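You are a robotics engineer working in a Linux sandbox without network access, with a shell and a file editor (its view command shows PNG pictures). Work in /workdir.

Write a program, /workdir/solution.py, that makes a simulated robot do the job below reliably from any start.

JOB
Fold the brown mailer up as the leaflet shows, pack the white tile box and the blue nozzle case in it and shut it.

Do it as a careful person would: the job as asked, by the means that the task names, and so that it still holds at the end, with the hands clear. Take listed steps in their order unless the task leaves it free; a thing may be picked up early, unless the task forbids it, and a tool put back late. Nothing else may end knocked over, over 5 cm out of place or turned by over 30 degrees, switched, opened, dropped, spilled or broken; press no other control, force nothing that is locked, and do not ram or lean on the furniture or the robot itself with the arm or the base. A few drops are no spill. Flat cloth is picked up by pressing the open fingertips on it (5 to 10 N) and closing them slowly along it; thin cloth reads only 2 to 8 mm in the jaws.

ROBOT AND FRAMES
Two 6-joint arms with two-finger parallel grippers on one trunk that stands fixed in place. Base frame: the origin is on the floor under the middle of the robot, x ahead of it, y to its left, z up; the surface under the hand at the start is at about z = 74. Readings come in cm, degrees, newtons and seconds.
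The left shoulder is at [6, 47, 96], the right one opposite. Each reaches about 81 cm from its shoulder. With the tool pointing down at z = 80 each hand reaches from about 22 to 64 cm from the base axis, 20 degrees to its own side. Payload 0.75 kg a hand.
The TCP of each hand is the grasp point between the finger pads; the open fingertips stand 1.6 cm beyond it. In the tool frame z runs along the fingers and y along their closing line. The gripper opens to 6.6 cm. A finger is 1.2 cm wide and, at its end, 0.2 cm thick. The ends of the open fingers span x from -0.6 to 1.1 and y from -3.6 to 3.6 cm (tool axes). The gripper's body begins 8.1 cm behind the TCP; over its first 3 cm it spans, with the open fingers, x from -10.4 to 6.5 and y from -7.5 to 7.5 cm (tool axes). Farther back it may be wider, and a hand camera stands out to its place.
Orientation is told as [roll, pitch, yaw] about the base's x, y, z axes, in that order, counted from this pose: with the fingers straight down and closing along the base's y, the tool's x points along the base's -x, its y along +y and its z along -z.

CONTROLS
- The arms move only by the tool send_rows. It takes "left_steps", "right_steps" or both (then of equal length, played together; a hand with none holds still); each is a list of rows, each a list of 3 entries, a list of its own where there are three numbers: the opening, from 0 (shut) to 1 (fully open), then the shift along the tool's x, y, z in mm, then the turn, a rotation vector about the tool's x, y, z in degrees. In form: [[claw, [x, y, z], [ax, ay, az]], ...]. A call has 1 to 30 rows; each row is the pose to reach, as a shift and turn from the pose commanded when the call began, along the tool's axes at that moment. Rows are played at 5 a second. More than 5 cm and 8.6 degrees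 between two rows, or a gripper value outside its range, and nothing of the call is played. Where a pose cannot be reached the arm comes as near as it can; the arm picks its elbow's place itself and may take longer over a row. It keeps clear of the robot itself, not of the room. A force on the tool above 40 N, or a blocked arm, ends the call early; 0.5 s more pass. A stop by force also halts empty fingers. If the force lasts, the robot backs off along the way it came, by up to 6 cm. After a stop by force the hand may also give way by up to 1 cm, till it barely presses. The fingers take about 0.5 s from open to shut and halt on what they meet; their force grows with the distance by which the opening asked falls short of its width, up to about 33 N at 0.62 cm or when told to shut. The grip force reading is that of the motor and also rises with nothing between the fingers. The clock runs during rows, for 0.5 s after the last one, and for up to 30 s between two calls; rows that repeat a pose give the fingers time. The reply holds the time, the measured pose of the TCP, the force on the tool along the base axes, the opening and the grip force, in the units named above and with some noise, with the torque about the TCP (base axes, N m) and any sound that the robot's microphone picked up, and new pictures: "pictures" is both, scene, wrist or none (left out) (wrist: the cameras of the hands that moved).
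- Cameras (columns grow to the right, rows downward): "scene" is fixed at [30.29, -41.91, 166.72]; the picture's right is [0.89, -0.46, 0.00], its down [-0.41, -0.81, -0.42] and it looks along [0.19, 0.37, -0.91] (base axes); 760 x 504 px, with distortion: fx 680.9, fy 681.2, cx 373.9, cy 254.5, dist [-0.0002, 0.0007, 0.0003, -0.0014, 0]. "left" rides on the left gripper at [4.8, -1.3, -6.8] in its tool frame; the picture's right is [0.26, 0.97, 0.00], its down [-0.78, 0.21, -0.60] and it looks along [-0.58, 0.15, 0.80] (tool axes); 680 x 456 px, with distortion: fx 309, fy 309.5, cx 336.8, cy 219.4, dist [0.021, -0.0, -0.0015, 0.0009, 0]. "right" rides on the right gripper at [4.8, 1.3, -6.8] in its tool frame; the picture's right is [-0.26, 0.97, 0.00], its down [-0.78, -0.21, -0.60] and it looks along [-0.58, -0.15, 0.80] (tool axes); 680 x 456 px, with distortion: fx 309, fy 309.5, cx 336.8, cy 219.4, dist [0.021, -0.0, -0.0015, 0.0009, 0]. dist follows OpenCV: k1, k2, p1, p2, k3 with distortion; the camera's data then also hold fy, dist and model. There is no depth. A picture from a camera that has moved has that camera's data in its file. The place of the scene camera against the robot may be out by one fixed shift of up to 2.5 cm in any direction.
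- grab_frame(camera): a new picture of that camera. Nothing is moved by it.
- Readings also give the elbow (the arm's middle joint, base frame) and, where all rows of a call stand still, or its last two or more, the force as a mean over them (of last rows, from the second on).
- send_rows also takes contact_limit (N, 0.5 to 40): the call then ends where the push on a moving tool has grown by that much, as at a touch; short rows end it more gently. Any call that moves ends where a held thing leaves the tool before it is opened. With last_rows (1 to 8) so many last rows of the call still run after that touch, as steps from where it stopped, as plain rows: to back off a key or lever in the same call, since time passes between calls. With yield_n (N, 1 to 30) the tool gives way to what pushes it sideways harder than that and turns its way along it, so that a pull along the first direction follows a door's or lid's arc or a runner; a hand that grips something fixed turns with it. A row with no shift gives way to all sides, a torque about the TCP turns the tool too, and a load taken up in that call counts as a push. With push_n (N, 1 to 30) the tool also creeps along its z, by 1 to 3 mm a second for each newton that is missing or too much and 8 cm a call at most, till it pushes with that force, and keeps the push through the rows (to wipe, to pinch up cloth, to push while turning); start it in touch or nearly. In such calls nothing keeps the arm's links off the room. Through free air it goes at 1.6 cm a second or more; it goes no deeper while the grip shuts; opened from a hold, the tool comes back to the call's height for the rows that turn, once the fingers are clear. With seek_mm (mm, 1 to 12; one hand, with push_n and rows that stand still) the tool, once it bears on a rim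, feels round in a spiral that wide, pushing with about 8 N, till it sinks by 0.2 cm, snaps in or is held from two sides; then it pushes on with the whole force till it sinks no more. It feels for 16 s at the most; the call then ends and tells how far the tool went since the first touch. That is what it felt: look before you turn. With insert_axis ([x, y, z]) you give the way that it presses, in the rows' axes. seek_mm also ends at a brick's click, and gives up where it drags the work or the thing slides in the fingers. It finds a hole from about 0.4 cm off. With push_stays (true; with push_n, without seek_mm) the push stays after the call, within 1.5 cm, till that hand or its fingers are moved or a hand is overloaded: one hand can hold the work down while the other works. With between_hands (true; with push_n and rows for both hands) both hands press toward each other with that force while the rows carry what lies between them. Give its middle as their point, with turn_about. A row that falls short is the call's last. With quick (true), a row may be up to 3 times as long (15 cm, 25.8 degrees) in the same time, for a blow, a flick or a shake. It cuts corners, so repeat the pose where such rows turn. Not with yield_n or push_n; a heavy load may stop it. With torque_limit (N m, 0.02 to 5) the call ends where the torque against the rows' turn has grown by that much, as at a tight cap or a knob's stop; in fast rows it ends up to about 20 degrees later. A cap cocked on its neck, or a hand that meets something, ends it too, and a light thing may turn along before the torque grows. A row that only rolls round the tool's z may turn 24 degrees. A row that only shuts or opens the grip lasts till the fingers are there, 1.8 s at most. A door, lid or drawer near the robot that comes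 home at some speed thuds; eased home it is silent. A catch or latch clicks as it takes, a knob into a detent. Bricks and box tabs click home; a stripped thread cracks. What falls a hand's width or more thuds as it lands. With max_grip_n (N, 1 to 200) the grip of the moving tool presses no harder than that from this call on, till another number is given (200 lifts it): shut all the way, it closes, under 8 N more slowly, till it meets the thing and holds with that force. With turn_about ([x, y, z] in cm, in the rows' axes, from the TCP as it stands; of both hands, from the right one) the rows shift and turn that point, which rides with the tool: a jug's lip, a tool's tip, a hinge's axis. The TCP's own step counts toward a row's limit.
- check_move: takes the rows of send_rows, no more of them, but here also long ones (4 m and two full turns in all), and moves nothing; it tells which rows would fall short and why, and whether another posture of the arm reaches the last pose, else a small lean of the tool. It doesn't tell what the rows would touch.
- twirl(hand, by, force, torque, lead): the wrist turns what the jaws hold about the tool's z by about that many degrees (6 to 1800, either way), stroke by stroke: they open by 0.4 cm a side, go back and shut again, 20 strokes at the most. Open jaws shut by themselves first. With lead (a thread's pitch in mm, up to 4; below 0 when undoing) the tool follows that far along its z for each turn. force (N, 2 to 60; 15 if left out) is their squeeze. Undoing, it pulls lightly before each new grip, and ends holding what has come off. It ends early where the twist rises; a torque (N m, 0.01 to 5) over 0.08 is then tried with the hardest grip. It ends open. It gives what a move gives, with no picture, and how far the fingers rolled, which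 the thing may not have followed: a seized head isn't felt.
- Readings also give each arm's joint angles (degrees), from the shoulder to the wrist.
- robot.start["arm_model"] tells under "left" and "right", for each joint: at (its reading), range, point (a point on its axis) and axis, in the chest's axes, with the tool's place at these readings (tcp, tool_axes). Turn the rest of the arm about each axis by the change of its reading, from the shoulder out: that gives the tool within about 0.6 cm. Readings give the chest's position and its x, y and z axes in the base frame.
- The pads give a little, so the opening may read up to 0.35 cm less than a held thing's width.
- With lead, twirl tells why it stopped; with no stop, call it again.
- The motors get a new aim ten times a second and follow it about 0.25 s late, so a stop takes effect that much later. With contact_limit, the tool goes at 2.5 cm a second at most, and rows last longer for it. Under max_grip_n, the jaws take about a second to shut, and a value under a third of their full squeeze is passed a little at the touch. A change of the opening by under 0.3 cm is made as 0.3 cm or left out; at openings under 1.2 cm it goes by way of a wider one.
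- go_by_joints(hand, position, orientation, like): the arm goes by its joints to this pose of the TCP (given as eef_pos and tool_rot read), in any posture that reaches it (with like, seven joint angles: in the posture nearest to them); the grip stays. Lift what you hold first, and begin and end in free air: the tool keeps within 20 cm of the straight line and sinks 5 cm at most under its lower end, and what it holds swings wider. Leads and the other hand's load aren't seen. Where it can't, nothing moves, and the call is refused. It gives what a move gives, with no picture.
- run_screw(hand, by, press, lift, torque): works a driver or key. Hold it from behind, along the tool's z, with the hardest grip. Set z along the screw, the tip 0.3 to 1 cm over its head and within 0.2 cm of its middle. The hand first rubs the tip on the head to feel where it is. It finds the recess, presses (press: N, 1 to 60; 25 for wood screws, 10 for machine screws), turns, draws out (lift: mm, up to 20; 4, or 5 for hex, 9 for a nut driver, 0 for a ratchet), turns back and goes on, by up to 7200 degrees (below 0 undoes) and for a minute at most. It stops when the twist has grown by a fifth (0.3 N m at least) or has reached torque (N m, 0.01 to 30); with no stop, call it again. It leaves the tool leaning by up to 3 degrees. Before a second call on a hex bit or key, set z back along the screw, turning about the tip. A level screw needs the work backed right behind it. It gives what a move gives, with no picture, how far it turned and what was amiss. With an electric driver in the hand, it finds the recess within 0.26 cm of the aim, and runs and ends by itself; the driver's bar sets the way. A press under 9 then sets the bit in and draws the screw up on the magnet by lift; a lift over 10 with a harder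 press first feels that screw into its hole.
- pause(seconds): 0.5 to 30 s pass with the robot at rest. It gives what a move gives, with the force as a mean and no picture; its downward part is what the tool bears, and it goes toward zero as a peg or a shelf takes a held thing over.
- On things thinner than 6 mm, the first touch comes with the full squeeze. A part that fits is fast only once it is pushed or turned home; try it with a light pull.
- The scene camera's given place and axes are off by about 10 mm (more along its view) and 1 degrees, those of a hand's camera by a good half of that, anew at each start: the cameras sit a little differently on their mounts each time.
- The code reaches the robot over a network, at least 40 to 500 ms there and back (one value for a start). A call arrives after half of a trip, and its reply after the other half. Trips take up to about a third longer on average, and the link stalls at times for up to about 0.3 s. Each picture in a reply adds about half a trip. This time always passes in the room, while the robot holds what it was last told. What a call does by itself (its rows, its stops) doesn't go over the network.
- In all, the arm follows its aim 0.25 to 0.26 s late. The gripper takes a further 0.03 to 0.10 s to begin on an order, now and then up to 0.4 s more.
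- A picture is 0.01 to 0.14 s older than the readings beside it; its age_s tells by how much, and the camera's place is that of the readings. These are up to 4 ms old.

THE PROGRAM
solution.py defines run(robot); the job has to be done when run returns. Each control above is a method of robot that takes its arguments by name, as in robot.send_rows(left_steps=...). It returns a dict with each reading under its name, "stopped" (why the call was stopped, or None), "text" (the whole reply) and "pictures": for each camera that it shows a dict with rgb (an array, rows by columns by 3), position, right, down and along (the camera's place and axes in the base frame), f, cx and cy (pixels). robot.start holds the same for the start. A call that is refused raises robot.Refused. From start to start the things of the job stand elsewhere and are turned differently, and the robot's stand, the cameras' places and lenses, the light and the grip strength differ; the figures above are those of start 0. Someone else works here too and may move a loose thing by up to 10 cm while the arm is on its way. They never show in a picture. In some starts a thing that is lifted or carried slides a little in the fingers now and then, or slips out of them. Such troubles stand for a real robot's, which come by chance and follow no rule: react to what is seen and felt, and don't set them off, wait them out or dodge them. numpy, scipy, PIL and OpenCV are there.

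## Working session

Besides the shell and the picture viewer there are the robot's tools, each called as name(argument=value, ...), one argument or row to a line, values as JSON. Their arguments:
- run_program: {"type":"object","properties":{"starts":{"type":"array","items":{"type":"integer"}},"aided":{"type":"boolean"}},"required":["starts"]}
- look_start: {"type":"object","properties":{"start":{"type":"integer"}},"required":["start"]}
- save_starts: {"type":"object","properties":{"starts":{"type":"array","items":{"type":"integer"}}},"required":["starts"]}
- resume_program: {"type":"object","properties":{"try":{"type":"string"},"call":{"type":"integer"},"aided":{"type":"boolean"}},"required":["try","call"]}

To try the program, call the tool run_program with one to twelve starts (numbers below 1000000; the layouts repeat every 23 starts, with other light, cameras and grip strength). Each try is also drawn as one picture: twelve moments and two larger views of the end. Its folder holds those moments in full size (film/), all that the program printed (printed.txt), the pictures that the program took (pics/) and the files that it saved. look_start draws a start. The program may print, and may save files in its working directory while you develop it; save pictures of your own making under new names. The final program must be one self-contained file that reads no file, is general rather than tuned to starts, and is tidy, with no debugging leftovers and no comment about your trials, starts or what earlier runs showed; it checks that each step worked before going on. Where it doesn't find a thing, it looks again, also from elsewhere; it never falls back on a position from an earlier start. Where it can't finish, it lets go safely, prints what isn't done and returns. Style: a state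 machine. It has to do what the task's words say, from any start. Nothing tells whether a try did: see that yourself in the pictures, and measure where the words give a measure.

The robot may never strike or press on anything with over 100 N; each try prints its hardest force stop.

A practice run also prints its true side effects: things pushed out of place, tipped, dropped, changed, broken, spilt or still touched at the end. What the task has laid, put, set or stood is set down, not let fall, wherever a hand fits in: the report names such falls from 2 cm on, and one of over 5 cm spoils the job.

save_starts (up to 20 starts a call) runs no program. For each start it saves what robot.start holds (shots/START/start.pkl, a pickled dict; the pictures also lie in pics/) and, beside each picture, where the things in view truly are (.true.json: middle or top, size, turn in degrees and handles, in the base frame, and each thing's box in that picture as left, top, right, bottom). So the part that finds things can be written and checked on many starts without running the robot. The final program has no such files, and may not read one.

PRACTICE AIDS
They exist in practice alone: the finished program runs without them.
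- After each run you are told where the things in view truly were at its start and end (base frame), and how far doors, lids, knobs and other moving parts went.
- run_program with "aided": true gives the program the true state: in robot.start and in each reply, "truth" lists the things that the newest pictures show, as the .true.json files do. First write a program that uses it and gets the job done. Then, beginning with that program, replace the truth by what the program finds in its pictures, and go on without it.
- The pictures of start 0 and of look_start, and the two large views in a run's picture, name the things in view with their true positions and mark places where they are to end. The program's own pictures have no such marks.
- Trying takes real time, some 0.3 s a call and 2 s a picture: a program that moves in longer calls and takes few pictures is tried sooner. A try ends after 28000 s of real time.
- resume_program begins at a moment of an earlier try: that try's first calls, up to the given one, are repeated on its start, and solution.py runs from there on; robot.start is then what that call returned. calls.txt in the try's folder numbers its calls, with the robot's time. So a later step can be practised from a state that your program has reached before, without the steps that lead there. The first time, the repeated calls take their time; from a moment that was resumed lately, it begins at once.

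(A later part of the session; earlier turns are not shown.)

```bash
cd /workdir; cat src/c_vision.py src/d_cameras.py
```

```text
# ------------------------------------------------------------------ vision

CARD_WARMTH = .125


def disc(radius):
    return cv2.getStructuringElement(cv2.MORPH_ELLIPSE, (2 * int(radius) + 1,) * 2)


def grid(middle, reach, step, height):
    """Points of a level square, rows along x and columns along y."""
    span = np.arange(-round(reach / step), round(reach / step) + 1) * step
    x, y = np.meshgrid(middle[0] + span, middle[1] + span, indexing="ij")
    return np.stack([x, y, np.full_like(x, height)], -1)


class View:
    """A picture freed of distortion, sorted into card, table and neither, with its camera's pose."""

    def __init__(self, picture, position, axes, play):
        self.position, self.axes, self.play = position, axes, play
        self.focal, self.middle = vec(picture["f"], picture["fy"]), vec(picture["cx"], picture["cy"])
        lens = np.vstack([np.c_[np.diag(self.focal), self.middle], EZ])
        rgb = cv2.undistort(picture["rgb"], lens, np.array(picture["dist"], float))
        red, green, blue = cv2.split(cv2.GaussianBlur(rgb.astype(np.float32), (0, 0), .8))
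        total = red + green + blue + 20
        warmth, greenness = (red - blue) / total, (2 * green - red - blue) / total
        counts = np.histogram(warmth[total > 270], 50, (-.05, -.05 + 2 * CARD_WARMTH))[0]
        cast = -.05 + CARD_WARMTH * (np.argmax(np.convolve(counts[:25] + counts[25:], [1, 2, 1], "same")) + .5) / 25
        self.brown = (warmth - np.float32(cast)) / np.float32(CARD_WARMTH)
        neutral = (np.abs(self.brown) < .3) & (total > 270)
        lit = neutral | (np.abs(self.brown - 1) < .3)
        self.light = total / np.float32(np.percentile((total * (1 + .35 * self.brown))[lit], 85) if lit.any() else 500)
        self.green = greenness - np.float32(np.median(greenness[lit]) if lit.any() else 0)
        self.card = (self.brown > .5) & (self.light > .25)
        self.table = (np.abs(self.brown) < .3) & (self.light > .55)
        self.votes = self.card.astype(np.float32) - self.table
        self.edges, self.normals = self.trace()

    def trace(self):
        """Points on the border between card and table, and the border's outward normals."""
        card = cv2.morphologyEx(self.card.astype(np.uint8), cv2.MORPH_OPEN, disc(1))
        beside_table = cv2.dilate(cv2.erode(self.table.astype(np.uint8), disc(1)), disc(4))
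        rows, columns = np.nonzero((card > cv2.erode(card, disc(1))) & (beside_table > 0))
        smooth = cv2.GaussianBlur(self.brown, (0, 0), 1.2)
        slope = np.stack([cv2.Sobel(smooth, cv2.CV_32F, *order)[rows, columns] for order in ((1, 0), (0, 1))], 1)
        normals = -slope / (np.linalg.norm(slope, axis=1, keepdims=True) + 1e-9)
        points, across = np.c_[columns, rows], np.linspace(-2.5, 3.5, 13)
        if len(points):
            profile = self.sample(self.brown, points[:, None] + normals[:, None] * across[:, None])
            share = np.clip(profile / np.maximum(profile[:, :1], .6), 0, 1)
            points = points + normals * (across[0] + .5 * share.sum(1, keepdims=True) - .25)
        return points[::2], normals[::2]

    def moved(self, change):
        other = copy.copy(self)
        other.position, other.axes = self.position + change[:3], rot(change[3:]) @ self.axes
        return other

    def project(self, points):
        """Pixels and depths of points; what lies behind the camera falls outside the picture."""
        seen = (points - self.position) @ self.axes
        depth = seen[..., 2:]
        return np.where(depth > 1, seen[..., :2] / np.maximum(depth, 1) * self.focal + self.middle, -9), depth[..., 0]

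    @staticmethod
    def sample(image, pixels):
        return cv2.remap(image.astype(np.float32), pixels.astype(np.float32), None, cv2.INTER_LINEAR)

    def at(self, image, points):
        return self.sample(image, self.project(points)[0])

    def scale(self, point):
        """Pixels to the centimetre at a point."""
        return self.focal[0] / max(norm(point - self.position), 15)

    def silhouette(self, polygons):
        mask = np.zeros(self.card.shape, np.uint8)
        for polygon in polygons:
            seen = (polygon - self.position) @ self.axes
            if seen[:, 2].min() < 1:
                kept = []
                for a, b in zip(seen, np.roll(seen, -1, 0)):
                    if a[2] >= 1:
                        kept.append(a)
                    if (a[2] >= 1) != (b[2] >= 1):
                        kept.append(a + (b - a) * (1 - a[2]) / (b[2] - a[2]))
                seen = np.reshape(kept, (-1, 3))
            if len(seen):
                pixels = seen[:, :2] / seen[:, 2:] * self.focal + self.middle
                cv2.fillPoly(mask, [np.round(8 * pixels).astype(np.int32)], 1, shift=3)
        return mask


def sample_outlines():
    """Evenly spaced points on every panel's outline: panel number, point, direction and outward normal."""
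    samples = []
    for number, corners in enumerate(CORNERS):
        following = np.roll(corners, -1, 0)
        winding = np.sign(np.cross(corners, following)[:, 2].sum())
        for a, b in zip(corners, following):
            count = round(norm(b - a) / .3)
            samples += [(number, a + (b - a) * (i + .5) / count, unit(b - a), winding * np.cross(unit(b - a), EZ))
                        for i in range(count)]
    return [np.array(column) for column in zip(*samples)]


def lineage(name):
    return [name] + lineage(PANELS[name].parent) if name else []


CREASES = list(PANELS)[1:]
CORNERS = [np.array([(x, y, CARD / 2) for x, y in panel.outline]) for panel in PANELS.values()]
OWNER, POINTS, ALONG, OUTWARD = sample_outlines()
MOVED_BY = np.array([[crease in lineage(name) for crease in CREASES] for name in PANELS])


class Mailer:
    """What is known of the mailer: its pose, its crease angles and how uncertain each angle is."""

    def __init__(self, origin, yaw):
        self.origin, self.axes = origin, rot(yaw * EZ)
        self.angles = dict.fromkeys(CREASES, 0.0)
        self.doubt = dict.fromkeys(CREASES, .01)

    def __getitem__(self, crease):
        return self.angles[crease]

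    @property
    def yaw(self):
        return heading(self.axes[:, 0])

    def expect(self, crease, angle, doubt):
        self.angles[crease], self.doubt[crease] = angle, doubt

    def changed(self, change):
        """A copy that is shifted, turned and folded by this much."""
        other = copy.copy(self)
        other.origin, other.axes = self.origin + change[:3], rot(change[3:6]) @ self.axes
        other.angles = {crease: self[crease] + more for crease, more in zip(CREASES, change[6:])}
        return other

    def poses(self):
        return [(self.axes @ R, self.axes @ t + self.origin) for R, t in fold(self.angles).values()]

    def polygons(self):
        return [corners @ R.T + t for corners, (R, t) in zip(CORNERS, self.poses())]

    def cover(self, views):
        """Square centimetres of card less those of table that the model covers in the pictures."""
        polygons = self.polygons()
        return sum(view.votes[view.silhouette(polygons) > 0].sum() / view.scale(self.origin) ** 2 for view in views)

    def misfit(self, view):
        """Square centimetres of table well inside the model's outline and of card well outside it."""
        mask, scale = view.silhouette(self.polygons()), view.scale(self.origin)
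        inside = cv2.distanceTransform(mask, cv2.DIST_L2, 3) / scale
        outside = cv2.distanceTransform(1 - mask, cv2.DIST_L2, 3) / scale
        pieces = cv2.connectedComponents(cv2.erode(view.card.astype(np.uint8), disc(1)))[1]
        joined = np.isin(pieces, pieces[(mask > 0) & (pieces > 0)])
        return (np.sum(view.table & (inside > .5)) + np.sum(joined & (outside > .6) & (outside < 6))) / scale ** 2

    def search(self, view, reach, turn):
        """Slide and turn the outline over a picture to where it fits best. Tells the share of it that is seen."""
        step, size = .5, 30
        ground = grid(self.origin, reach + size, step, self.origin[2])
        votes = view.at(view.votes, ground)
        fits = []
        for angle in np.arange(-turn, turn + 1, 3):
            shape = np.zeros((2 * round(size / step) + 1,) * 2, np.uint8)
            for polygon in self.changed(np.r_[ZERO, angle * EZ, np.zeros(len(CREASES))]).polygons():
                rays = polygon - view.position
                shadow = view.position + rays * (self.origin[2] - view.position[2]) / rays[:, 2:] - self.origin
                cv2.fillPoly(shape, [np.round(8 * (shadow[:, 1::-1] + size) / step).astype(np.int32)], 1, shift=3)
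            scores = cv2.matchTemplate(votes, 2 * shape.astype(np.float32) - cv2.dilate(shape, disc(4)), cv2.TM_CCORR)
            place = np.unravel_index(scores.argmax(), scores.shape)
            fits.append((scores[place] / (2 * shape.sum()), angle, *(np.array(place) * step - reach)))
        share, angle, x, y = max(fits)
        self.origin, self.axes = self.origin + vec(x, y, 0), rot(angle * EZ) @ self.axes
        return share

    def scan(self, views):
        """Try each uncertain crease over its likely range and keep the angle that explains the pictures best."""
        change = np.zeros(6 + len(CREASES))
        loose = [(6 + i, self.doubt[crease]) for i, crease in enumerate(CREASES) if self.doubt[crease] > 9]
        for index, doubt in loose * 2:
            def merit(more):
                change[index] = more
                return self.changed(change).cover(views) - (more / doubt) ** 2
            change[index] = max(np.linspace(-3, 3, 19) * doubt, key=merit)
        return change

    def residuals(self, view, gate):
        """How far the border in a picture lies from the model's outline, with slopes and weights."""
        poses = self.poses()
        R, t = (np.array(part)[OWNER] for part in zip(*poses))
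        points, along, outward = (np.einsum("nij,nj->ni", R, v) for v in (POINTS, ALONG, OUTWARD))
        points += t
        normals = np.cross(points - view.position, along)
        normals *= np.sign(np.sum(normals * outward, 1, keepdims=True)) / np.linalg.norm(normals, axis=1, keepdims=True)
        points += R[:, :, 2] * np.sign(np.sum(normals * R[:, :, 2], 1, keepdims=True)) * CARD / 2
        pixels, depth = view.project(points)
        free = view.at(1 - view.silhouette(self.polygons()), (points + .35 * normals)[None])[0] > .9
        shown = np.flatnonzero(free & (depth > 3))
        if not len(shown) or not len(view.edges):
            return np.zeros(0), np.zeros((0, 12 + len(CREASES))), np.zeros(0)
        flat = (normals[shown] @ view.axes)[:, :2]
        flat /= np.linalg.norm(flat, axis=1, keepdims=True) + 1e-9
        reach = (gate + .15) * view.scale(self.origin) + 1
        distance, nearest = cKDTree(np.c_[pixels[shown], flat * reach]).query(np.c_[view.edges, view.normals * reach])
        matched, i = distance < reach, shown[nearest[distance < reach]]
        P, n, size = points[i], normals[i], depth[i] / view.focal[0]
        rays = np.c_[(view.edges[matched] - view.middle) / view.focal, np.ones(len(i))] @ view.axes.T * depth[i, None]
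        miss = np.sum(n * (P - view.position - rays), 1)
        creases = [np.cross(P - Q @ (panel.hinge + EZ * CARD / 2) - s, n) @ (Q @ np.cross(panel.out, EZ))
                   for panel, (Q, s) in list(zip(PANELS.values(), poses))[1:]]
        slopes = np.c_[n, np.radians(np.cross(P - self.origin, n)), np.radians(creases).T * MOVED_BY[OWNER[i]],
                       -n, -np.radians(np.cross(rays, n))]
        noise = np.maximum(.04 + .3 * size, gate / 6)
        return miss, slopes, size / noise ** 2 / (1 + (3 * miss / gate) ** 2)

    def adjust(self, views, pose_doubt, start=None):
        """Fit pose, creases and cameras to the borders in the pictures. Gives their changes and the information."""
        own = 6 + len(CREASES)
        prior = np.concatenate([pose_doubt, list(self.doubt.values())] + [view.play for view in views]) ** -2.0
        change = np.zeros(len(prior))
        if start is not None:
            change[:own] = start
        for gate in (3, 2.2, 1.6, 1.2, .9, .7, .5, .4, .3, .3, .3):
            information, pull = np.diag(prior), -prior * change
            for k, view in enumerate(views):
                used = np.r_[:own, own + 6 * k:own + 6 * k + 6]
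                miss, slopes, weights = self.changed(change).residuals(view.moved(change[used[own:]]), gate)
                information[np.ix_(used, used)] += slopes.T * weights @ slopes
                pull[used] -= slopes.T * weights @ miss
            change += np.linalg.solve(information, pull)
        return change, information

    def observe(self, views, shift, turn):
        """The mailer as the pictures show it, if it has moved by about this shift and turn."""
        pose_doubt = vec(shift, shift, .03, .5, .5, turn)
        start = self.scan(views)
        if start.any():
            moved = self.adjust(views, pose_doubt, start)[0]
            start = np.r_[moved[:6], self.changed(np.r_[moved[:6], 0 * start[6:]]).scan(views)[6:]]
        change, information = self.adjust(views, pose_doubt, start)
        seen = self.changed(change)
        seen.doubt = dict(zip(CREASES, np.sqrt(np.diag(np.linalg.inv(information)))[6:]))
        seen.origin[2], seen.axes = self.origin[2], rot(seen.yaw * EZ)
        return seen


# ------------------------------------------------------------------ things

Thing = namedtuple("Thing", "name length width height")
Place = namedtuple("Place", "p yaw")
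TILES, NOZZLES = Thing("tile box", 7, 4.5, 1.7), Thing("nozzle case", 6, 4, 1.8)


def find_thing(thing, view, middle, reach, base):
    """Places within reach of a point where the thing is seen lying at this height, nearest first.

    The tile box is known by the green stripe beside its print, the nozzle case by its label in a blue frame."""
    step = .1 if reach > 15 else .05
    plane = grid(middle, reach + 4, step, base + thing.height)
    if thing is TILES:
        mark, size = view.at(view.green, plane) > .14, (7, .87)
    else:
        mark, size = view.at(view.brown, plane) < -1.1, (4.85, 2.85)
    outlines, nesting = cv2.findContours(mark.astype(np.uint8), cv2.RETR_CCOMP, cv2.CHAIN_APPROX_SIMPLE)
    places = []
    for i, outline in enumerate(outlines):
        a, b, c, d = plane[0, 0] * [1, 1, 0] + np.c_[cv2.boxPoints(cv2.minAreaRect(outline))[:, ::-1] * step, [0] * 4]
        long, short = sorted((b - a, c - b), key=norm, reverse=True)
        is_hole, filled = nesting[0, i, 3] >= 0, cv2.contourArea(outline) * step ** 2 > .6 * size[0] * size[1]
        if is_hole != (thing is NOZZLES) or not filled or max(abs(norm(long) - size[0]), abs(norm(short) - size[1])) > .6:
            continue
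        p, along = (a + c) / 2 + base * EZ, unit(long)
        if thing is TILES:
            across = np.cross(EZ, along)
            band = p + thing.height * EZ + np.linspace(-2.8, 2.8, 57)[:, None, None] * along
            ink = [np.abs(np.diff(view.at(view.light, band + np.linspace(.9, 3.3, 13)[:, None] * s * across), axis=0))
                   for s in (1, -1)]
            p = p + across * (thing.width - size[1]) / 2 * np.sign(np.median(ink[0]) - np.median(ink[1]))
        if norm((p - middle)[:2]) < reach:
            places.append(Place(p, heading(along)))
    return sorted(places, key=lambda place: norm(place.p - middle))


# ----------------------------------------------------------------- cameras

# A camera's pose as it follows from the flat blank, had that lain exactly where it was thought to lie.
Sighting = namedtuple("Sighting", "camera joints blank position axes weight")
ARM_DOUBT = np.r_[[1.5] * 3, [2.5] * 3, [.6] * 3, [.7] * 3, [.5] * 3, [.7] * 3]
SCENE_DOUBT = vec(1.3, 1.3, 1.8, 1, 1, 1)


def camera_pose(picture):
    axes = np.stack([picture[name] for name in ("right", "down", "along")], 1)
    return np.array(picture["position"], float), Rotation.from_matrix(axes).as_matrix()


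class Cameras:
    """Takes views, and calibrates cameras and arms against the flat blank."""

    def __init__(self, rig):
        pictures = rig.robot.start["pictures"]
        self.rig = rig
        self.scene, self.scene_errors = camera_pose(pictures["scene"]), np.zeros(6)
        self.mounts = {}
        for hand, arm in rig.arms.items():
            (p, R), (position, axes) = arm.chain(arm.measured)[:2], camera_pose(pictures[hand])
            self.mounts[hand] = R.T @ (position - p), R.T @ axes
        self.sightings, self.blanks = [], []

    def pose(self, camera, joints, errors=None):
        if camera == "scene":
            e = self.scene_errors if errors is None else errors
            return self.scene[0] + e[:3], rot(e[3:]) @ self.scene[1]
        arm, (shift, turn) = self.rig.arms[camera], self.mounts[camera]
        e = arm.errors if errors is None else errors
        p, R = arm.true_tcp(joints, e)
        return p + R @ (shift + e[6:9]), R @ rot(e[9:12]) @ turn

    def view(self, camera):
        picture = self.rig.call("grab_frame", camera=camera)["pictures"][camera]
        joints, play = None, vec(.02, .02, .02, .02, .02, .02)
        if camera != "scene":
            arm, (shift, turn), (position, axes) = self.rig.arms[camera], self.mounts[camera], camera_pose(picture)
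            joints = arm.invert(position - axes @ turn.T @ shift, axes @ turn.T, arm.measured)[0]
            play = vec(.1, .1, .1, .3, .3, .3) * (1 + norm(arm.force) / 4)
        view = View(picture, *self.pose(camera, joints), play)
        view.camera, view.joints = camera, joints
        return view

    def key(self, hand, R, target, distance):
        """The key from which a hand's camera sees a point just beyond the fingers."""
        shift, turn = self.mounts[hand]
        return Key(target - distance * R @ turn @ vec(0, -sin(10), cos(10)) + R @ (TIP * EZ - shift), R, 1)

    def start_series(self, mailer):
        """The sightings that follow are of the blank lying still about here."""
        self.blanks.append(vec(*mailer.origin[:2], mailer.yaw))

    def sight(self, view):
        """Note how a view shows the flat blank. Tells whether it does so well."""
        x, y, yaw = self.blanks[-1]
        blank = Mailer(vec(x, y, TABLE), yaw)
        share = blank.search(view, 7, 6)
        view.play = vec(3, 3, 3, 5, 5, 5)
        change, information = blank.adjust([view], np.full(6, 1e-3))
        view = view.moved(change[-6:])
        if share < .15 or blank.misfit(view) > 5:
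            return False
        floor = vec(.05, .05, .05, .15, .15, .15) * (.1 if view.camera == "scene" else 1)
        spread = np.linalg.inv(information)[-6:, -6:] + np.diag(floor ** 2)
        weight = np.linalg.cholesky(np.linalg.inv(spread)).T @ np.kron(np.eye(2), blank.axes)
        self.sightings.append(Sighting(view.camera, view.joints, len(self.blanks) - 1,
                                       blank.axes.T @ (view.position - blank.origin), blank.axes.T @ view.axes, weight))
        return True

    def calibrate(self):
        """Fit the errors of arms and cameras and the blank's poses to all sightings. Gives the blank as it lies."""
        parts = {"left": slice(0, 18), "right": slice(18, 36), "scene": slice(36, 42)}
        doubt = np.r_[ARM_DOUBT, ARM_DOUBT, SCENE_DOUBT]

        def misses(x):
            rows = []
            for s in self.sightings:
                (p, R), blank = self.pose(s.camera, s.joints, x[parts[s.camera]]), x[42:].reshape(-1, 3)[s.blank]
                back = rot(-blank[2] * EZ)
                miss = s.weight @ np.r_[back @ (p - vec(*blank[:2], TABLE)) - s.position, rotvec(back @ R @ s.axes.T)]
                rows.append(miss)
            return np.array(rows)

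        x = np.r_[self.rig.arms["left"].errors, self.rig.arms["right"].errors, self.scene_errors, np.ravel(self.blanks)]
        trust = np.ones((len(self.sightings), 1))
        for _ in range(3):
            x = least_squares(lambda x: np.r_[np.ravel(misses(x) * trust), x[:42] / doubt], x, max_nfev=3).x
            trust = (1 + np.mean(misses(x) ** 2, 1, keepdims=True) / 3) ** -.5
        self.misses = misses(x)
        for hand, arm in self.rig.arms.items():
            arm.errors = x[parts[hand]]
        self.scene_errors, self.blanks = x[parts["scene"]], list(x[42:].reshape(-1, 3))
        return Mailer(vec(*self.blanks[-1][:2], TABLE), self.blanks[-1][2])


class TableMap:
    """How far points lie from the table's edge and from anything that stands on it, the job's things aside."""

    MIDDLE, REACH, STEP = vec(45, 0), 70, .5

    def __init__(self, scenes, blank, places):
        ground = grid(self.MIDDLE, self.REACH, self.STEP, TABLE)
        bare = scenes[0].at(cv2.dilate(scenes[0].silhouette(blank.polygons()), disc(4)), ground) > .5
        for view in scenes:
            even = cv2.morphologyEx(cv2.GaussianBlur(view.light, (0, 0), .7), cv2.MORPH_GRADIENT, disc(1)) < .05
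            bare |= view.at(view.table & even, ground) > .7
        for place in places:
            bare |= np.linalg.norm(ground - place.p, axis=2) < 6
        bare = cv2.medianBlur(bare.astype(np.uint8), 3)
        pieces = cv2.connectedComponents(cv2.morphologyEx(bare, cv2.MORPH_OPEN, disc(2.5 / self.STEP)))[1]
        table = (pieces == pieces[self.cells(blank.origin)]).astype(np.uint8)
        self.distance = self.STEP * (cv2.distanceTransform(table, cv2.DIST_L2, 3) - cv2.distanceTransform(1 - table, cv2.DIST_L2, 3))

    def cells(self, points):
        index = np.round((points[..., :2] - self.MIDDLE + self.REACH) / self.STEP).astype(int)
        return tuple(np.clip(index, 0, round(2 * self.REACH / self.STEP)).T)

    def __call__(self, points):
        return self.distance[self.cells(points)]
```

```bash
cd /workdir; cat src/e_bench.py
```

```text
# -------------------------------------------------------------------- keys
# Where a hand has to be to work on a panel, in the mailer's frame.

def leaning(angle, R):
    """Tool axes with the wrist swung toward the lid."""
    return rot(angle * EY) @ R


def wall_key(hand, angle=90, grip=0, press=0, height=3.7, tilt=0, y=4.8):
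    """The fingers astride the front wall; a tilt raises the far side of the mailer."""
    s = SIDE[hand]
    edge, tilted = 8.33 * s * EY, rot(-s * tilt * EX)
    p = vec(-4.64, y * s, CARD / 2) + rot((angle - 90) * EY) @ (height * EZ)
    return Key(edge + tilted @ (p - edge), tilted @ leaning(max(angle, 83) - 90, aim(hand, 0, 70, 180)), grip, -press * EZ)


def wing_pose(hand, back, lid, wing):
    return fold({"back": back, "lid": lid, hand + " wing": wing})[hand + " wing"]


def wing_key(hand, back, slope, wing, grip, force=ZERO, x=14.5, y=9):
    """The fingers astride a wing, from its tip. Slope is the lid's angle to the table."""
    R, t = wing_pose(hand, back, slope - back, wing)
    return Key(R @ vec(x, SIDE[hand] * y, CARD / 2) + t, tool(-SIDE[hand] * R[:, 1], -R[:, 0]), grip, force)


def flap_key(hand, outer, top, inner, elevation, grip, along, gap=.1):
    """The upper finger against the outside of an inner side wall."""
    s = SIDE[hand]
    angles = {hand + " outer": outer, hand + " top": top, hand + " inner": inner}
    p = spot(angles, hand + " inner", 0, s * (15.1 + along), -gap)[0]
    return finger_key(p, aim(hand, 0, elevation, -90), grip, vec(0, -s * sin(elevation), cos(elevation)))


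def tuck_key(hand, lid, tuck, grip=0, force=ZERO, y=5.2):
    """The fingers astride the tuck flap, from its end."""
    R, t = fold({"back": 90, "lid": lid, "tuck": tuck})["tuck"]
    return pad_key(R @ vec(22.6, SIDE[hand] * y, CARD / 2) + t, tool(-SIDE[hand] * R[:, 1], R[:, 0]), grip, force)


def backstop_key(hand, gap=0, rise=0, push=0):
    """Two open fingers behind the back wall."""
    R = aim(hand, 0, 56, -90)
    R = rot(21 * R[:, 1] * np.sign(R[1, 1])) @ R
    return Key(vec(4.8 + gap, .6 * SIDE[hand], 4 + rise) - R[:, 0], R, .8, -push * EX)


def guide_key(hand, lid, tuck, lean, grip, gap=0, force=ZERO):
    """The open hand over the lid's edge with its front finger on the tuck flap."""
    p = spot({"back": 90, "lid": lid, "tuck": tuck}, "tuck", 23.9, .8 * SIDE[hand], -gap)[0]
    return finger_key(p + .2 * EZ, leaning(-lean, aim(hand, 0, 66, 180)), grip, -EX, force)


def guide_force(lid, tuck):
    """The force on the tuck flap that balances the springs of both creases."""
    tuck_moment, lid_moment = (.25 * m for m in (min(tuck - 48, .415 * tuck + 7), .415 * lid + 7))
    across = max(0, tuck_moment / 4.2)
    along = (across * (4.2 + 8.95 * cos(tuck)) - lid_moment) / (8.95 * sin(tuck))
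    a = lid + tuck
    return (across * vec(-cos(a), 0, -sin(a)) + along * vec(sin(a), 0, -cos(a))) * [.5, 1, .7]


def lid_key(hand, lid, lean, grip, press):
    """The open hand over the lid's edge with its rear finger on the lid."""
    p = spot({"back": 90, "lid": lid}, "lid", 14.85, .8 * SIDE[hand])[0]
    return finger_key(p + .2 * EZ, leaning(-lean, aim(hand, 0, 66, 180)), grip, EX, -press * EZ)


def thing_key(hand, place, height, grip):
    """The fingers astride a thing, in the base frame."""
    yaw = wrap(place.yaw + 40 * SIDE[hand], 180) - 40 * SIDE[hand]
    return pad_key(place.p + height * EZ, rot(yaw * EZ) @ leaning(-10, tool(-EZ, -EX)), grip)


# ------------------------------------------------------------------- bench

GRASP_HEIGHT = .4
# Where the hands wait, by turns, while the table is searched.
LOOKOUTS = ((28, 32), (44, 32), (34, 16))


class Bench(Rig):
    """Keeps track of the mailer and the things, and has the skills that several steps share."""

    def __init__(self, robot):
        super().__init__(robot)
        self.cameras = Cameras(self)
        self.mailer = None
        self.places = {}
        self.loads = {}
        self.workplace = None
        self.holder = None
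        self.grip_frame = None

    # Looking

    def adopt(self, mailer):
        self.mailer, self.origin, self.axes = mailer, mailer.origin, mailer.axes

    def look(self, *hands, shift=.6, turn=3):
        """Update the mailer from the scene camera and these hands' cameras. Tells how far it has moved."""
        views = [self.cameras.view(camera) for camera in ("scene", *hands)]
        known, creep = self.mailer, 3
        known.doubt = {crease: np.hypot(doubt, creep) if doubt > .1 else doubt for crease, doubt in known.doubt.items()}
        seen = known.observe(views, shift, turn)
        if max(map(seen.misfit, views)) > 6:
            moved = copy.copy(known)
            moved.search(views[0], 14, 30)
            moved.doubt = {crease: max(doubt, 12) if doubt > .1 else doubt for crease, doubt in known.doubt.items()}
            seen = max(seen, moved.observe(views, 1, 4), key=lambda mailer: mailer.cover(views))
        require(seen.misfit(views[0]) < 40, "the mailer does not look as it should")
        seen.doubt = {crease: np.clip(doubt, 1, 8) if known.doubt[crease] > .1 else .01 for crease, doubt in seen.doubt.items()}
        self.adopt(seen)
        return norm(seen.origin - known.origin) + abs(wrap(seen.yaw - known.yaw)) / 6

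    def vantage(self, hand):
        """The key from which a hand sees the mailer from the side."""
        return self.cameras.key(hand, aim(hand, 40, 52, -90), vec(3, 2 * SIDE[hand], 4), 29)

    def inspect(self, *hands):
        self.travel({hand: [self.vantage(hand)] for hand in hands})
        return self.look(*hands)

    def stand_back(self, x, y):
        self.travel({hand: [self.from_base(Key(vec(x, y * s, TABLE + 26), aim(hand, 0, 78, -90), 1))]
                     for hand, s in SIDE.items()})

    # Holding the mailer

    def pinch(self, hand, key, force=30):
        """Shut the fingers at a key, and make sure that there is card between them."""
        self.go({hand: [key]}, dwell=2, max_grip_n=force)
        require(self.arms[hand].width > .1, "the fingers missed the card")

    def press_base(self, hand, x, y, R):
        """Hold the mailer down with the shut fingertips."""
        tip = vec(x, y, CARD + max(0, -R[2, 0]))
        self.go({hand: [Key(tip + 3 * EZ, R, 0)]}, step=3.5)
        self.go({hand: [Key(tip + .9 * EZ, R, 0), Key(tip, R, 0), Key(tip, R, 0, -17 * EZ)]}, step=1.2)

    def braced(self, hand, keys):
        """Paths for both hands, with the other one bearing what this one pushes sideways."""
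        still = self.key(OTHER[hand])
        return {hand: keys, OTHER[hand]: [still._replace(force=vec(*-.9 * key.force[:2], still.force[2])) for key in keys]}

    def held(self, *arguments, **options):
        """A wall key for the hand that holds the mailer, which goes by where it took hold."""
        key, (origin, axes) = wall_key(self.holder, *arguments, **options), self.grip_frame
        return self.from_base(key._replace(p=origin + axes @ key.p, R=axes @ key.R))

    def pinch_wall(self, hand, angle):
        self.pinch(hand, wall_key(hand, angle), 25)
        self.go({hand: [wall_key(hand, angle, press=4), wall_key(hand, press=10)]})
        self.mailer.expect("front", 90, 1)
        self.leave_wall()
        self.holder, self.grip_frame = hand, (self.origin, self.axes)

    def take_wall(self, hand):
        """Hold the mailer by its front wall with this hand alone, and slide it back if it has strayed."""
        if self.holder != hand:
            for _ in range(3):
                angle = np.clip(self.mailer["front"], 60, 90)
                self.travel({hand: [wall_key(hand, angle, .5, height=9.5)]})
                if self.look() < 1:
                    break
            self.go({hand: [wall_key(hand, angle, .5, height=8), wall_key(hand, angle, .5), wall_key(hand, angle, .2)]}, step=1.5)
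            self.pinch_wall(hand, angle)
        if self.strayed() > 2:
            origin, axes = self.grip_frame
            turn = self.workplace.axes @ self.axes.T
            self.go({hand: [self.held(press=1)]})
            self.grip_frame = self.workplace.origin + turn @ (origin - self.origin), turn @ axes
            self.go({hand: [self.held(press=1), self.held(press=10)]}, turn=3)
            self.adopt(self.mailer.changed(np.r_[self.workplace.origin - self.origin, rotvec(turn), np.zeros(len(CREASES))]))
            self.look()

    def leave_wall(self, angle=90):
        if self.holder:
            hand = self.holder
            self.go({hand: [self.held(angle), self.held(angle, .4)]}, dwell=2)
            self.go({hand: [self.held(angle, .4, height=8.5), self.held(angle, .4, height=10, y=10)]}, step=2)
            self.holder = None

    def strayed(self):
        return norm(self.origin - self.workplace.origin) + abs(wrap(self.mailer.yaw - self.workplace.yaw)) / 4

    def withdraw(self, hand):
        """Let go of whatever a hand holds and draw it out the way its fingers point."""
        self.arms[hand].reset()
        key = self.key(hand)._replace(grip=min(1, (self.arms[hand].width + 1) / 6.6))
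        back = -key.R[:, 2] * np.clip(20 - key.p[2], 0, 6)
        self.go({hand: [key]}, dwell=2)
        self.go({hand: [shifted(key, back), shifted(key, back + max(0, 12 - (key.p + back)[2]) * EZ)]}, step=1.5)

    # Handling the things

    def spot_thing(self, thing, cameras, middle, reach, base=TABLE):
        for camera in cameras:
            for place in find_thing(thing, self.cameras.view(camera), middle, reach, base):
                return place
        return None

    def find(self, *things):
        """Search the table for things, with the hands here and there."""
        self.places.update(dict.fromkeys(things))
        for lookout in LOOKOUTS:
            self.stand_back(*lookout)
            for view in map(self.cameras.view, ("scene", *SIDE)):
                for thing in things:
                    seen = [place for place in find_thing(thing, view, vec(42, 0, TABLE), 62, TABLE) if 15 < place.p[0] < 72]
                    self.places[thing] = self.places[thing] or next(iter(seen), None)
                if all(map(self.places.get, things)):
                    return
        raise Trouble(" and ".join(f"the {thing.name}" for thing in things if not self.places[thing]) + " cannot be seen")

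    def reaches(self, hand, place):
        return all(self.posture(hand, self.from_base(thing_key(hand, place, height, 1))) is not None for height in (0, 12))

    def slide(self, hand, thing, by, R, floor=0):
        """Slide a thing with the fingertips on top of it; the shift and the tool's axes are in the base frame."""
        key = self.from_base(pad_key(vec(*self.places[thing].p[:2], TABLE + floor + thing.height), R))
        way = self.axes.T @ by
        pressed = key._replace(force=-4 * EZ + unit(way))
        self.places[thing] = None
        self.travel({hand: [shifted(key, 8 * EZ)]})
        self.go({hand: [shifted(key, 1.5 * EZ), key, pressed, shifted(pressed, way)]})
        self.lift(hand, 8 * EZ)

    def pull_nearer(self, hand, thing):
        """Slide a thing that lies too far off toward the shoulder."""
        p = self.places[thing].p
        away = (p - self.arms[hand].shoulder) * [1, 1, 0]
        for lean in (22, 32, 42):
            R = rot(heading(away) * EZ) @ leaning(-lean, tool(-EZ, -EX))
            if self.posture(hand, self.from_base(Key(p + 10 * EZ, R, 0))) is not None:
                break
        self.slide(hand, thing, -unit(away) * max(3, norm(away) - 56), R)

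    def pick(self, thing):
        """Take a thing by its long sides, looking again on the way down. Gives the hand that holds it."""
        for _ in range(5):
            if not self.places[thing]:
                self.find(thing)
            place = self.places[thing]
            hand = "left" if place.p[1] > self.workplace.origin[1] else "right"
            if not self.reaches(hand, place):
                self.pull_nearer(hand, thing)
                continue
            self.travel({hand: [self.from_base(thing_key(hand, place, 12, 1))]})
            for height, drift in ((6, 3), (3.5, 1), (GRASP_HEIGHT, 1)):
                seen = self.places[thing] = self.spot_thing(thing, (hand, "scene"), place.p, 14)
                if not seen or norm(seen.p - place.p) > drift or not self.reaches(hand, seen):
                    self.lift(hand, max(0, 12 - self.key(hand).p[2]) * EZ)
                    break
                place = seen
                key = self.from_base(thing_key(hand, place, height, 1))
                self.go({hand: [shifted(key, 2.5 * EZ), key]}, step=1.2 if height < 1 else 2)
                if height == 3.5:
                    self.settle(hand)
            else:
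                self.places[thing], self.loads[hand] = None, (thing, place)
                require(self.at(hand)[2] < 1.2, f"a finger came down on the {thing.name}")
                self.go({hand: [key._replace(grip=0)]}, dwell=2, max_grip_n=12)
                self.check_grip(hand, thing)
                return hand
        raise Trouble(f"the {thing.name} could not be picked up")

    def put_back(self, hand):
        """If a hand still carries a thing, lower it where it was taken up."""
        if hand in self.loads:
            thing, place = self.loads.pop(hand)
            self.check_grip(hand, thing)
            key, goal = self.key(hand), self.from_base(thing_key(hand, place, GRASP_HEIGHT, 0))
            height = 8.5 if abs(key.p[1]) < 20 else key.p[2]
            self.go({hand: [k._replace(p=vec(*k.p[:2], height)) for k in (key, goal)] + [goal]}, step=1.2, dwell=1)

    def check_grip(self, hand, thing):
        require(abs(self.arms[hand].width - thing.width) < .6, f"the {thing.name} is not in the hand")

    def set_down(self, hand, thing, key):
        """Lower a thing that hangs over its place, allowing for how it sits in the fingers."""
        self.check_grip(hand, thing)
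        p, R = self.arms[hand].tip(self.arms[hand].measured)
        between = p + .45 * R[:, 0]
        seen = self.spot_thing(thing, (hand,), between, 3, between[2] - GRASP_HEIGHT)
        if seen:
            key = shifted(key, self.axes.T @ (between - seen.p) * [1, 1, 0])
        self.go({hand: [key._replace(p=vec(*key.p[:2], self.key(hand).p[2]))]})
        self.settle(hand)
        self.go({hand: [shifted(key, 1.5 * EZ)]}, step=1.5)
        self.go({hand: [key]}, step=.5, dwell=1)
        opened = key._replace(grip=(thing.width + .7) / 6.6)
        self.go({hand: [opened]}, dwell=2)
        del self.loads[hand]
        self.go({hand: [shifted(opened, 11 * EZ)]}, step=2)
        self.places[thing] = self.spot_thing(thing, (hand, "scene"), self.origin + self.axes @ key.p, 8, TABLE + key.p[2] - GRASP_HEIGHT)
        require(self.places[thing], f"the {thing.name} is not where it was put")
```

```bash
cd /workdir; sed -n 1,330p src/f_job.py
```

```text
# --------------------------------------------------------------------- job

class State(Enum):
    """The steps of the job in their order; each says what it is to achieve."""
    SURVEY = "find the mailer and the things"
    CLEAR = "make room for the folding"
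    CENTRE = "slide the blank between the hands"
    CALIBRATE = "measure the hands against the blank"
    FRONT = "fold the front wall up"
    BACK = "fold the back wall up"
    RIGHT_EARS = "fold the right ears in"
    LEFT_EARS = "fold the left ears in"
    LEFT_SIDE = "fold and lock the left side wall"
    SQUARE = "set the back wall upright"
    RIGHT_SIDE = "fold and lock the right side wall"
    PACK_TILES = "pack the tile box"
    PACK_NOZZLES = "pack the nozzle case"
    RIGHT_WING = "bend the lid's right wing"
    LEFT_WING = "bend the lid's left wing"
    TUCK = "bend the tuck flap"
    SHUT = "shut the lid"
    DONE = "leave the hands clear"


ATTEMPTS = 5
# The pose of the mailer that suits both arms best, and the room that the hands need low over the table around it.
BEST_X = 35.3
HANDS_ROOM = ((-4, 9, 35), (9, 21, 25))
# Azimuth, elevation and roll of the hand for the calibration pictures.
FIRST_VIEWS = ((0, 80, -90), (30, 55, -90), (0, 55, -140), (0, 35, 180), (0, 70, 180), (0, 85, 0))
SECOND_VIEWS = ((0, 85, -40), (0, 50, -90), (45, 50, -90), (40, 50, -150), (0, 20, 180), (0, 55, 150), (0, 70, 180))
# Places on the blank where a fingertip can drag it.
DRAG_POINTS = [(x, y * s) for x, y in ((0, 5), (0, 11.5), (0, 18), (7.7, 5.5), (15, 4), (22, 2)) for s in (1, -1)]


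class Job(Bench):
    """The state machine. A step raises Trouble where it has not worked, and is then tried anew."""

    def __init__(self, robot):
        super().__init__(robot)
        self.state = State.SURVEY
        self.attempts = Counter()
        self.clearance = None
        self.parked = {}

    def steps(self):
        """What each state does. A step may give the state to go to; else the next one follows."""
        return {
            State.SURVEY: self.survey,
            State.CLEAR: self.make_room,
            State.CENTRE: self.centre,
            State.CALIBRATE: self.refine_calibration,
            State.FRONT: lambda: self.raise_front("right"),
            State.BACK: lambda: self.raise_back("left"),
            State.RIGHT_EARS: lambda: self.fold_ears("right"),
            State.LEFT_EARS: lambda: self.fold_ears("left"),
            State.LEFT_SIDE: lambda: self.fold_side("left"),
            State.SQUARE: lambda: self.square_back("left"),
            State.RIGHT_SIDE: lambda: self.fold_side("right"),
            State.PACK_TILES: lambda: self.pack(TILES, 2.5),
            State.PACK_NOZZLES: lambda: self.pack(NOZZLES, -2.9),
            State.RIGHT_WING: lambda: self.fold_wing("right"),
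            State.LEFT_WING: lambda: self.fold_wing("left"),
            State.TUCK: lambda: self.fold_tuck("left"),
            State.SHUT: lambda: self.shut("left"),
        }

    def run(self):
        order, steps = list(State), self.steps()
        while self.state is not State.DONE and self.attempts[self.state] < ATTEMPTS:
            self.attempts[self.state] += 1
            try:
                self.state = steps[self.state]() or order[order.index(self.state) + 1]
            except (Trouble, self.robot.Refused) as trouble:
                print(f"Could not {self.state.value}: {trouble}.")
                self.let_go()
        with suppress(Trouble, self.robot.Refused):
            self.stand_back(*LOOKOUTS[0])
        if self.state is State.DONE:
            print("The mailer is folded, packed and shut.")
        else:
            print("Not done: " + "; ".join(state.value for state in order[order.index(self.state):-1]) + ".")

    def let_go(self):
        """Free both hands, the holding one last, and see how the mailer has been left."""
        for hand in sorted(SIDE, key=lambda hand: hand == self.holder):
            with suppress(Trouble, self.robot.Refused):
                self.put_back(hand)
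            with suppress(Trouble, self.robot.Refused):
                self.withdraw(hand)
        self.holder = None
        if self.workplace:
            doubts = self.mailer.doubt
            doubts.update({crease: max(doubt, 15) for crease, doubt in doubts.items() if doubt > .1})
            with suppress(Trouble, self.robot.Refused):
                self.inspect(*SIDE)

    # Getting ready

    def survey(self):
        for lookout in LOOKOUTS:
            self.stand_back(*lookout)
            blank, scenes = Mailer(vec(36, 0, TABLE), 0), [self.cameras.view("scene")]
            if blank.search(scenes[0], 40, 180) > .4:
                break
        else:
            raise Trouble("the mailer is not to be seen")
        self.cameras.start_series(blank)
        self.cameras.sight(scenes[0])
        for hand, s in SIDE.items():
            middle = blank.origin + 4 * blank.axes[:, 0]
            target = vec(np.clip(middle[0], 38, 42), s * np.clip(s * middle[1] + 5, -10, 22), TABLE)
            for angles in FIRST_VIEWS:
                key = self.from_base(self.cameras.key(hand, aim(hand, *angles), target, 26))
                if self.posture(hand, key) is not None:
                    self.travel({hand: [key]})
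                    self.cameras.sight(self.cameras.view(hand))
            scenes.append(self.cameras.view("scene"))
            self.stand_back(*LOOKOUTS[hand == "right"])
        self.adopt(self.cameras.calibrate())
        scenes.append(self.cameras.view("scene"))
        for view in scenes:
            view.position, view.axes = scenes[-1].position, scenes[-1].axes
        self.find(TILES, NOZZLES)
        self.clearance = TableMap(scenes, self.mailer, self.places.values())
        self.workplace = self.choose_workplace()

    def choose_workplace(self):
        """The pose near the best one in which the base lies well on the table and the lid runs into nothing."""
        def cost(blank):
            base, *_, lid, tuck = blank.polygons()[:5]
            want = np.r_[3 - self.clearance(base), .5 - self.clearance(np.vstack([lid, tuck]))]
            return 2 * max(0, want.max()) + abs(blank.origin[1])

        return min((Mailer(vec(BEST_X, y, TABLE), 0) for y in range(-3, 4)), key=cost)

    def on_the_way(self, share):
        """The blank after this share of its way to the workplace."""
        goal = self.workplace
        return Mailer(self.origin + share * (goal.origin - self.origin),
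                      self.mailer.yaw + share * wrap(goal.yaw - self.mailer.yaw))

    def room_around(self, points):
        """How far points lie from where the blank will slide and the hands will work."""
        swept = np.vstack([POINTS[::3] @ blank.axes.T + blank.origin for blank in map(self.on_the_way, np.linspace(0, 1, 11))])
        x, y, _ = ((points - self.workplace.origin) @ self.workplace.axes).T
        return np.min([cKDTree(swept).query(points)[0]]
                      + [np.max([near - x, x - far, np.abs(y) - side], 0) for near, far, side in HANDS_ROOM], 0)

    def make_room(self):
        for _ in range(4):
            in_the_way = [thing for thing, place in self.places.items() if place and self.room_around(place.p[None])[0] < 4.5
                          and not (thing in self.parked and norm(place.p - self.parked[thing]) < 3)]
            if not in_the_way:
                return
            self.park(in_the_way[0])
            self.find(TILES, NOZZLES)
        raise Trouble("a thing keeps getting in the way")

    def park(self, thing):
        """Move a thing to the nearest spot where it is out of the way."""
        hand = self.pick(thing)
        key, start = self.key(hand), self.loads[hand][1]
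        spots = grid(vec(44, SIDE[hand] * 30), 30, 2, TABLE).reshape(-1, 3)
        room = np.min([self.room_around(spots) - 5.5, self.clearance(spots) - 5.5]
                      + [np.linalg.norm(spots - place.p, axis=1) - 12 for place in self.places.values() if place], 0)
        merit = 8 * np.minimum(room, 0) + np.minimum(room, 2) - np.linalg.norm(spots - start.p, axis=1) / 4
        places = (Place(p, -25 * SIDE[hand]) for p in spots[np.argsort(-merit)] if 28 < p[0] < 57)
        place = next(place for place in places if self.reaches(hand, place))
        goal = self.from_base(thing_key(hand, place, GRASP_HEIGHT, 0))
        self.go({hand: [shifted(key, 2.6 * EZ), shifted(goal, 2.6 * EZ)]}, step=1.5)
        self.set_down(hand, thing, goal)
        self.parked[thing] = place.p

    def plan_drag(self):
        """Where on the blank each hand presses, and what share of the way they can take it."""
        for share in (1, .6, .3):
            ends = [self.mailer, self.on_the_way(share)]
            usable = {hand: [point for point in DRAG_POINTS if all(self.can_drag(hand, blank, point) for blank in ends)]
                      for hand in SIDE}

            def merit(pair):
                left, right = vec(*pair[0], 0), vec(*pair[1], 0)
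                apart = min((blank.axes @ (left - right))[1] for blank in ends)
                return min(apart, 22) - .3 * norm((left + right) / 2 - 2 * EX) if apart > 12 else -np.inf

            pairs = [(left, right) for left in usable["left"] for right in usable["right"]]
            if pairs and max(map(merit, pairs)) > -np.inf:
                return dict(zip(SIDE, max(pairs, key=merit))), share
        raise Trouble("the hands cannot both reach the blank")

    def can_drag(self, hand, blank, point):
        p = blank.origin + blank.axes @ vec(*point, 0)
        return p[0] > 27 and self.posture(hand, self.drag_key(hand, blank, point, -2)) is not None

    def drag_key(self, hand, blank, point, height=0, force=ZERO):
        p = blank.origin + blank.axes @ vec(*point, CARD + height)
        return self.from_base(Key(p, aim(hand, 0, 68, 180), 0, force))

    def centre(self):
        for tolerance in (.8, .8, 1, 1.3, 1.6, 2, 2):
            if self.look(shift=1) > 3:
                return State.CLEAR
            if self.strayed() < tolerance:
                return None
            points, share = self.plan_drag()
            self.travel({hand: [self.drag_key(hand, self.mailer, points[hand], 5)] for hand in SIDE})
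            if self.look() > 1.5:
                return State.CLEAR
            self.go({hand: [self.drag_key(hand, self.mailer, points[hand], *down) for down in ((1,), (0,), (0, -6 * EZ))]
                     for hand in SIDE}, step=1.2)
            way, paths = [self.on_the_way(u) for u in np.linspace(0, share, 5)], {}
            for hand, point in points.items():
                paths[hand] = [self.drag_key(hand, b, point, 0, -6 * EZ + 2 * unit(
                    b.origin - a.origin + (b.axes - a.axes) @ vec(*point, 0))) for a, b in zip(way, way[1:])]
            self.go(paths, dwell=1)
            self.go({hand: [self.drag_key(hand, way[-1], points[hand], height) for height in (0, 5)] for hand in SIDE}, step=2)
            self.adopt(way[-1])
        raise Trouble("the blank does not stay where it is put")

    def refine_calibration(self):
        self.cameras.start_series(self.mailer)
        for angles in SECOND_VIEWS:
            self.travel({hand: [self.cameras.key(hand, aim(hand, *angles), vec(3, 11 * s, 0), 23)] for hand, s in SIDE.items()})
            for hand in SIDE:
                self.cameras.sight(self.cameras.view(hand))
        self.travel({hand: [self.vantage(hand)] for hand in SIDE})
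        for camera in ("scene", *SIDE):
            self.cameras.sight(self.cameras.view(camera))
        self.adopt(self.cameras.calibrate())

    # Front and back wall

    def raise_front(self, hand):
        """One hand holds the base down. The other lifts the wall's edge by friction, then gets under it."""
        other, s = OTHER[hand], SIDE[hand]
        pressing, prying = aim(other, 0, 65, 180), leaning(-10, aim(hand, 0, 70, 180))
        over_edge = Key(vec(-7.5, 8 * s, 4 + 6 * sin(self.mailer["front"])), prying, 1)
        self.travel({other: [Key(vec(.8, -.5 * s, 4), pressing, 0)], hand: [shifted(over_edge, EZ)]})
        if self.look() > 1:
            raise Trouble("the blank has been moved")
        if self.strayed() > 2.5 and self.mailer["front"] < 4:
            return State.CENTRE
        self.press_base(other, .8, -.5 * s, pressing)
        for _ in range(4):
            if self.mailer["front"] > 4:
                break
            self.pry(hand, prying, 0, 30)
            self.mailer.expect("front", 8, 6)
            self.look(hand)
        require(self.mailer["front"] > 4, "its edge stays on the table")
        self.pry(hand, prying, self.mailer["front"], 85)
        self.mailer.expect("front", 40, 25)
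        self.go(self.braced(hand, [wall_key(hand, 86, .3, height=4.2), wall_key(hand, 88, .2)]), step=.4)
        self.pinch_wall(hand, 88)
        self.lift(other, vec(0, -5 * s, 7))
        return None

    def pry(self, hand, R, start, end):
        """Swing the front wall up with one pad pressed against its edge."""
        hinge, length = vec(-4.64, 4.8 * SIDE[hand], 0), 6.06
        beyond = min(1.3, 1.3 * length * sin(start))

        def outward(angle):
            return vec(-cos(angle), 0, sin(angle))

        def force(angle):
            return -np.interp(angle, (15, 60), (7, 3.2)) * outward(angle) + min(2.5, (angle - start) / 4) * outward(angle + 90)

        def key(angle, gap=0, rise=0, push=ZERO, grip=1):
            at = finger_key(hinge + length * outward(angle) + beyond * R[:, 2] + vec(-gap, 0, rise), R, grip, -EX, push)
            return shifted(at, max(0, finger_key(rise * EZ, R, grip, -EX).p[2] - at.p[2]) * EZ)

        down, sunk = (-2 * EZ, -.15) if start < 10 else (ZERO, 0)
        angles = start + np.degrees(np.r_[np.arange(0, 1.1, .15), np.arange(1.3, 9, .3)] / length)
        angles = angles[angles <= max(end, start)]
        self.go({hand: [key(start, .8, 2.5), key(start, .6, .8)]}, step=2)
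        self.go(self.braced(hand, [key(start, .55, rise) for rise in (.4, .1, sunk)]
                            + [key(start, gap, sunk, down) for gap in (.4, .2, 0)]
                            + [key(start, 0, sunk, down + share * force(start)) for share in (.25, .5, .75, 1, 1)]
                            + [key(a, push=force(a), grip=np.interp(a, (50, 85), (1, .5))) for a in angles]))
        if end < 80:
            last = angles[-1]
            self.go(self.braced(hand, [key(last, push=force(last) / 2), key(last), key(last, .5), key(last, 1.2)]))

    def wing_state(self, hand):
        return self.mailer["back"], self.mailer["back"] + self.mailer["lid"], self.mailer[hand + " wing"]

    def take_wing(self, hand, back, slope, wing):
        """Pinch a wing that stands off the table, tilting it to this angle. Tells where on it the fingers are."""
        def key(grip, y=9):
            return wing_key(hand, *self.wing_state(hand), grip, y=y)._replace(R=wing_key(hand, back, slope, wing, 0).R)

        self.travel({hand: [shifted(key(.6, 15), 2 * EZ)]})
        self.go({hand: [key(.6, 13.5), key(.6), key(.2)]}, step=1.5)
        self.pinch(hand, wing_key(hand, back, slope, wing, 0))
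        return self.grip_on_wing(hand, back, slope, wing)

    def grip_on_wing(self, hand, back, slope, wing):
        R, t = wing_pose(hand, back, slope - back, wing)
        x, y, _ = R.T @ (self.at(hand) - t)
        return {"x": x, "y": abs(y)}

    def raise_back(self, hand):
        """Draw the back wall well past upright by a wing of the lid, so that it stays up."""
        other, s = OTHER[hand], SIDE[hand]
        pressing, flat = leaning(-10, aim(other, 0, 68, 180)), self.mailer["back"] < 12
        if flat:
            under = [finger_key(vec(15, s * y, z), wing_key(hand, 0, 0, 42, 0).R, .5, -EZ)
                     for y, z in ((14.5, 5), (14, .7), (10.3, .7))]
            self.take_wall(other)
            self.travel({hand: under[:2]})
            self.slip_under(hand, under[2], 10)
            self.go({other: [self.held(100, press=6), self.held(130, press=6)]}, dwell=1)
            self.go({other: [self.held(90, press=4), self.held(72), self.held(72, .35)]}, dwell=1)
            self.go({other: [self.held(72, .35, height=8), Key(vec(-3, 0, 8), pressing, 0)]}, step=2)
            self.holder = None
            self.mailer.expect("front", 68, 4)
            self.mailer.expect(hand + " wing", 8, 4)
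            self.mailer.expect("back", 2, 2)
            self.mailer.expect("lid", 0, 2)
            self.look()
        else:
            self.travel({other: [Key(vec(-2, 0, 10), pressing, 0)]})
        self.press_base(other, -1.8, 1.5 * s, pressing)
        start = self.mailer["back"]
        if flat:
            self.go({hand: [wing_key(hand, 3, 3, 38, .4, x=13.8, y=8.2)]})
```

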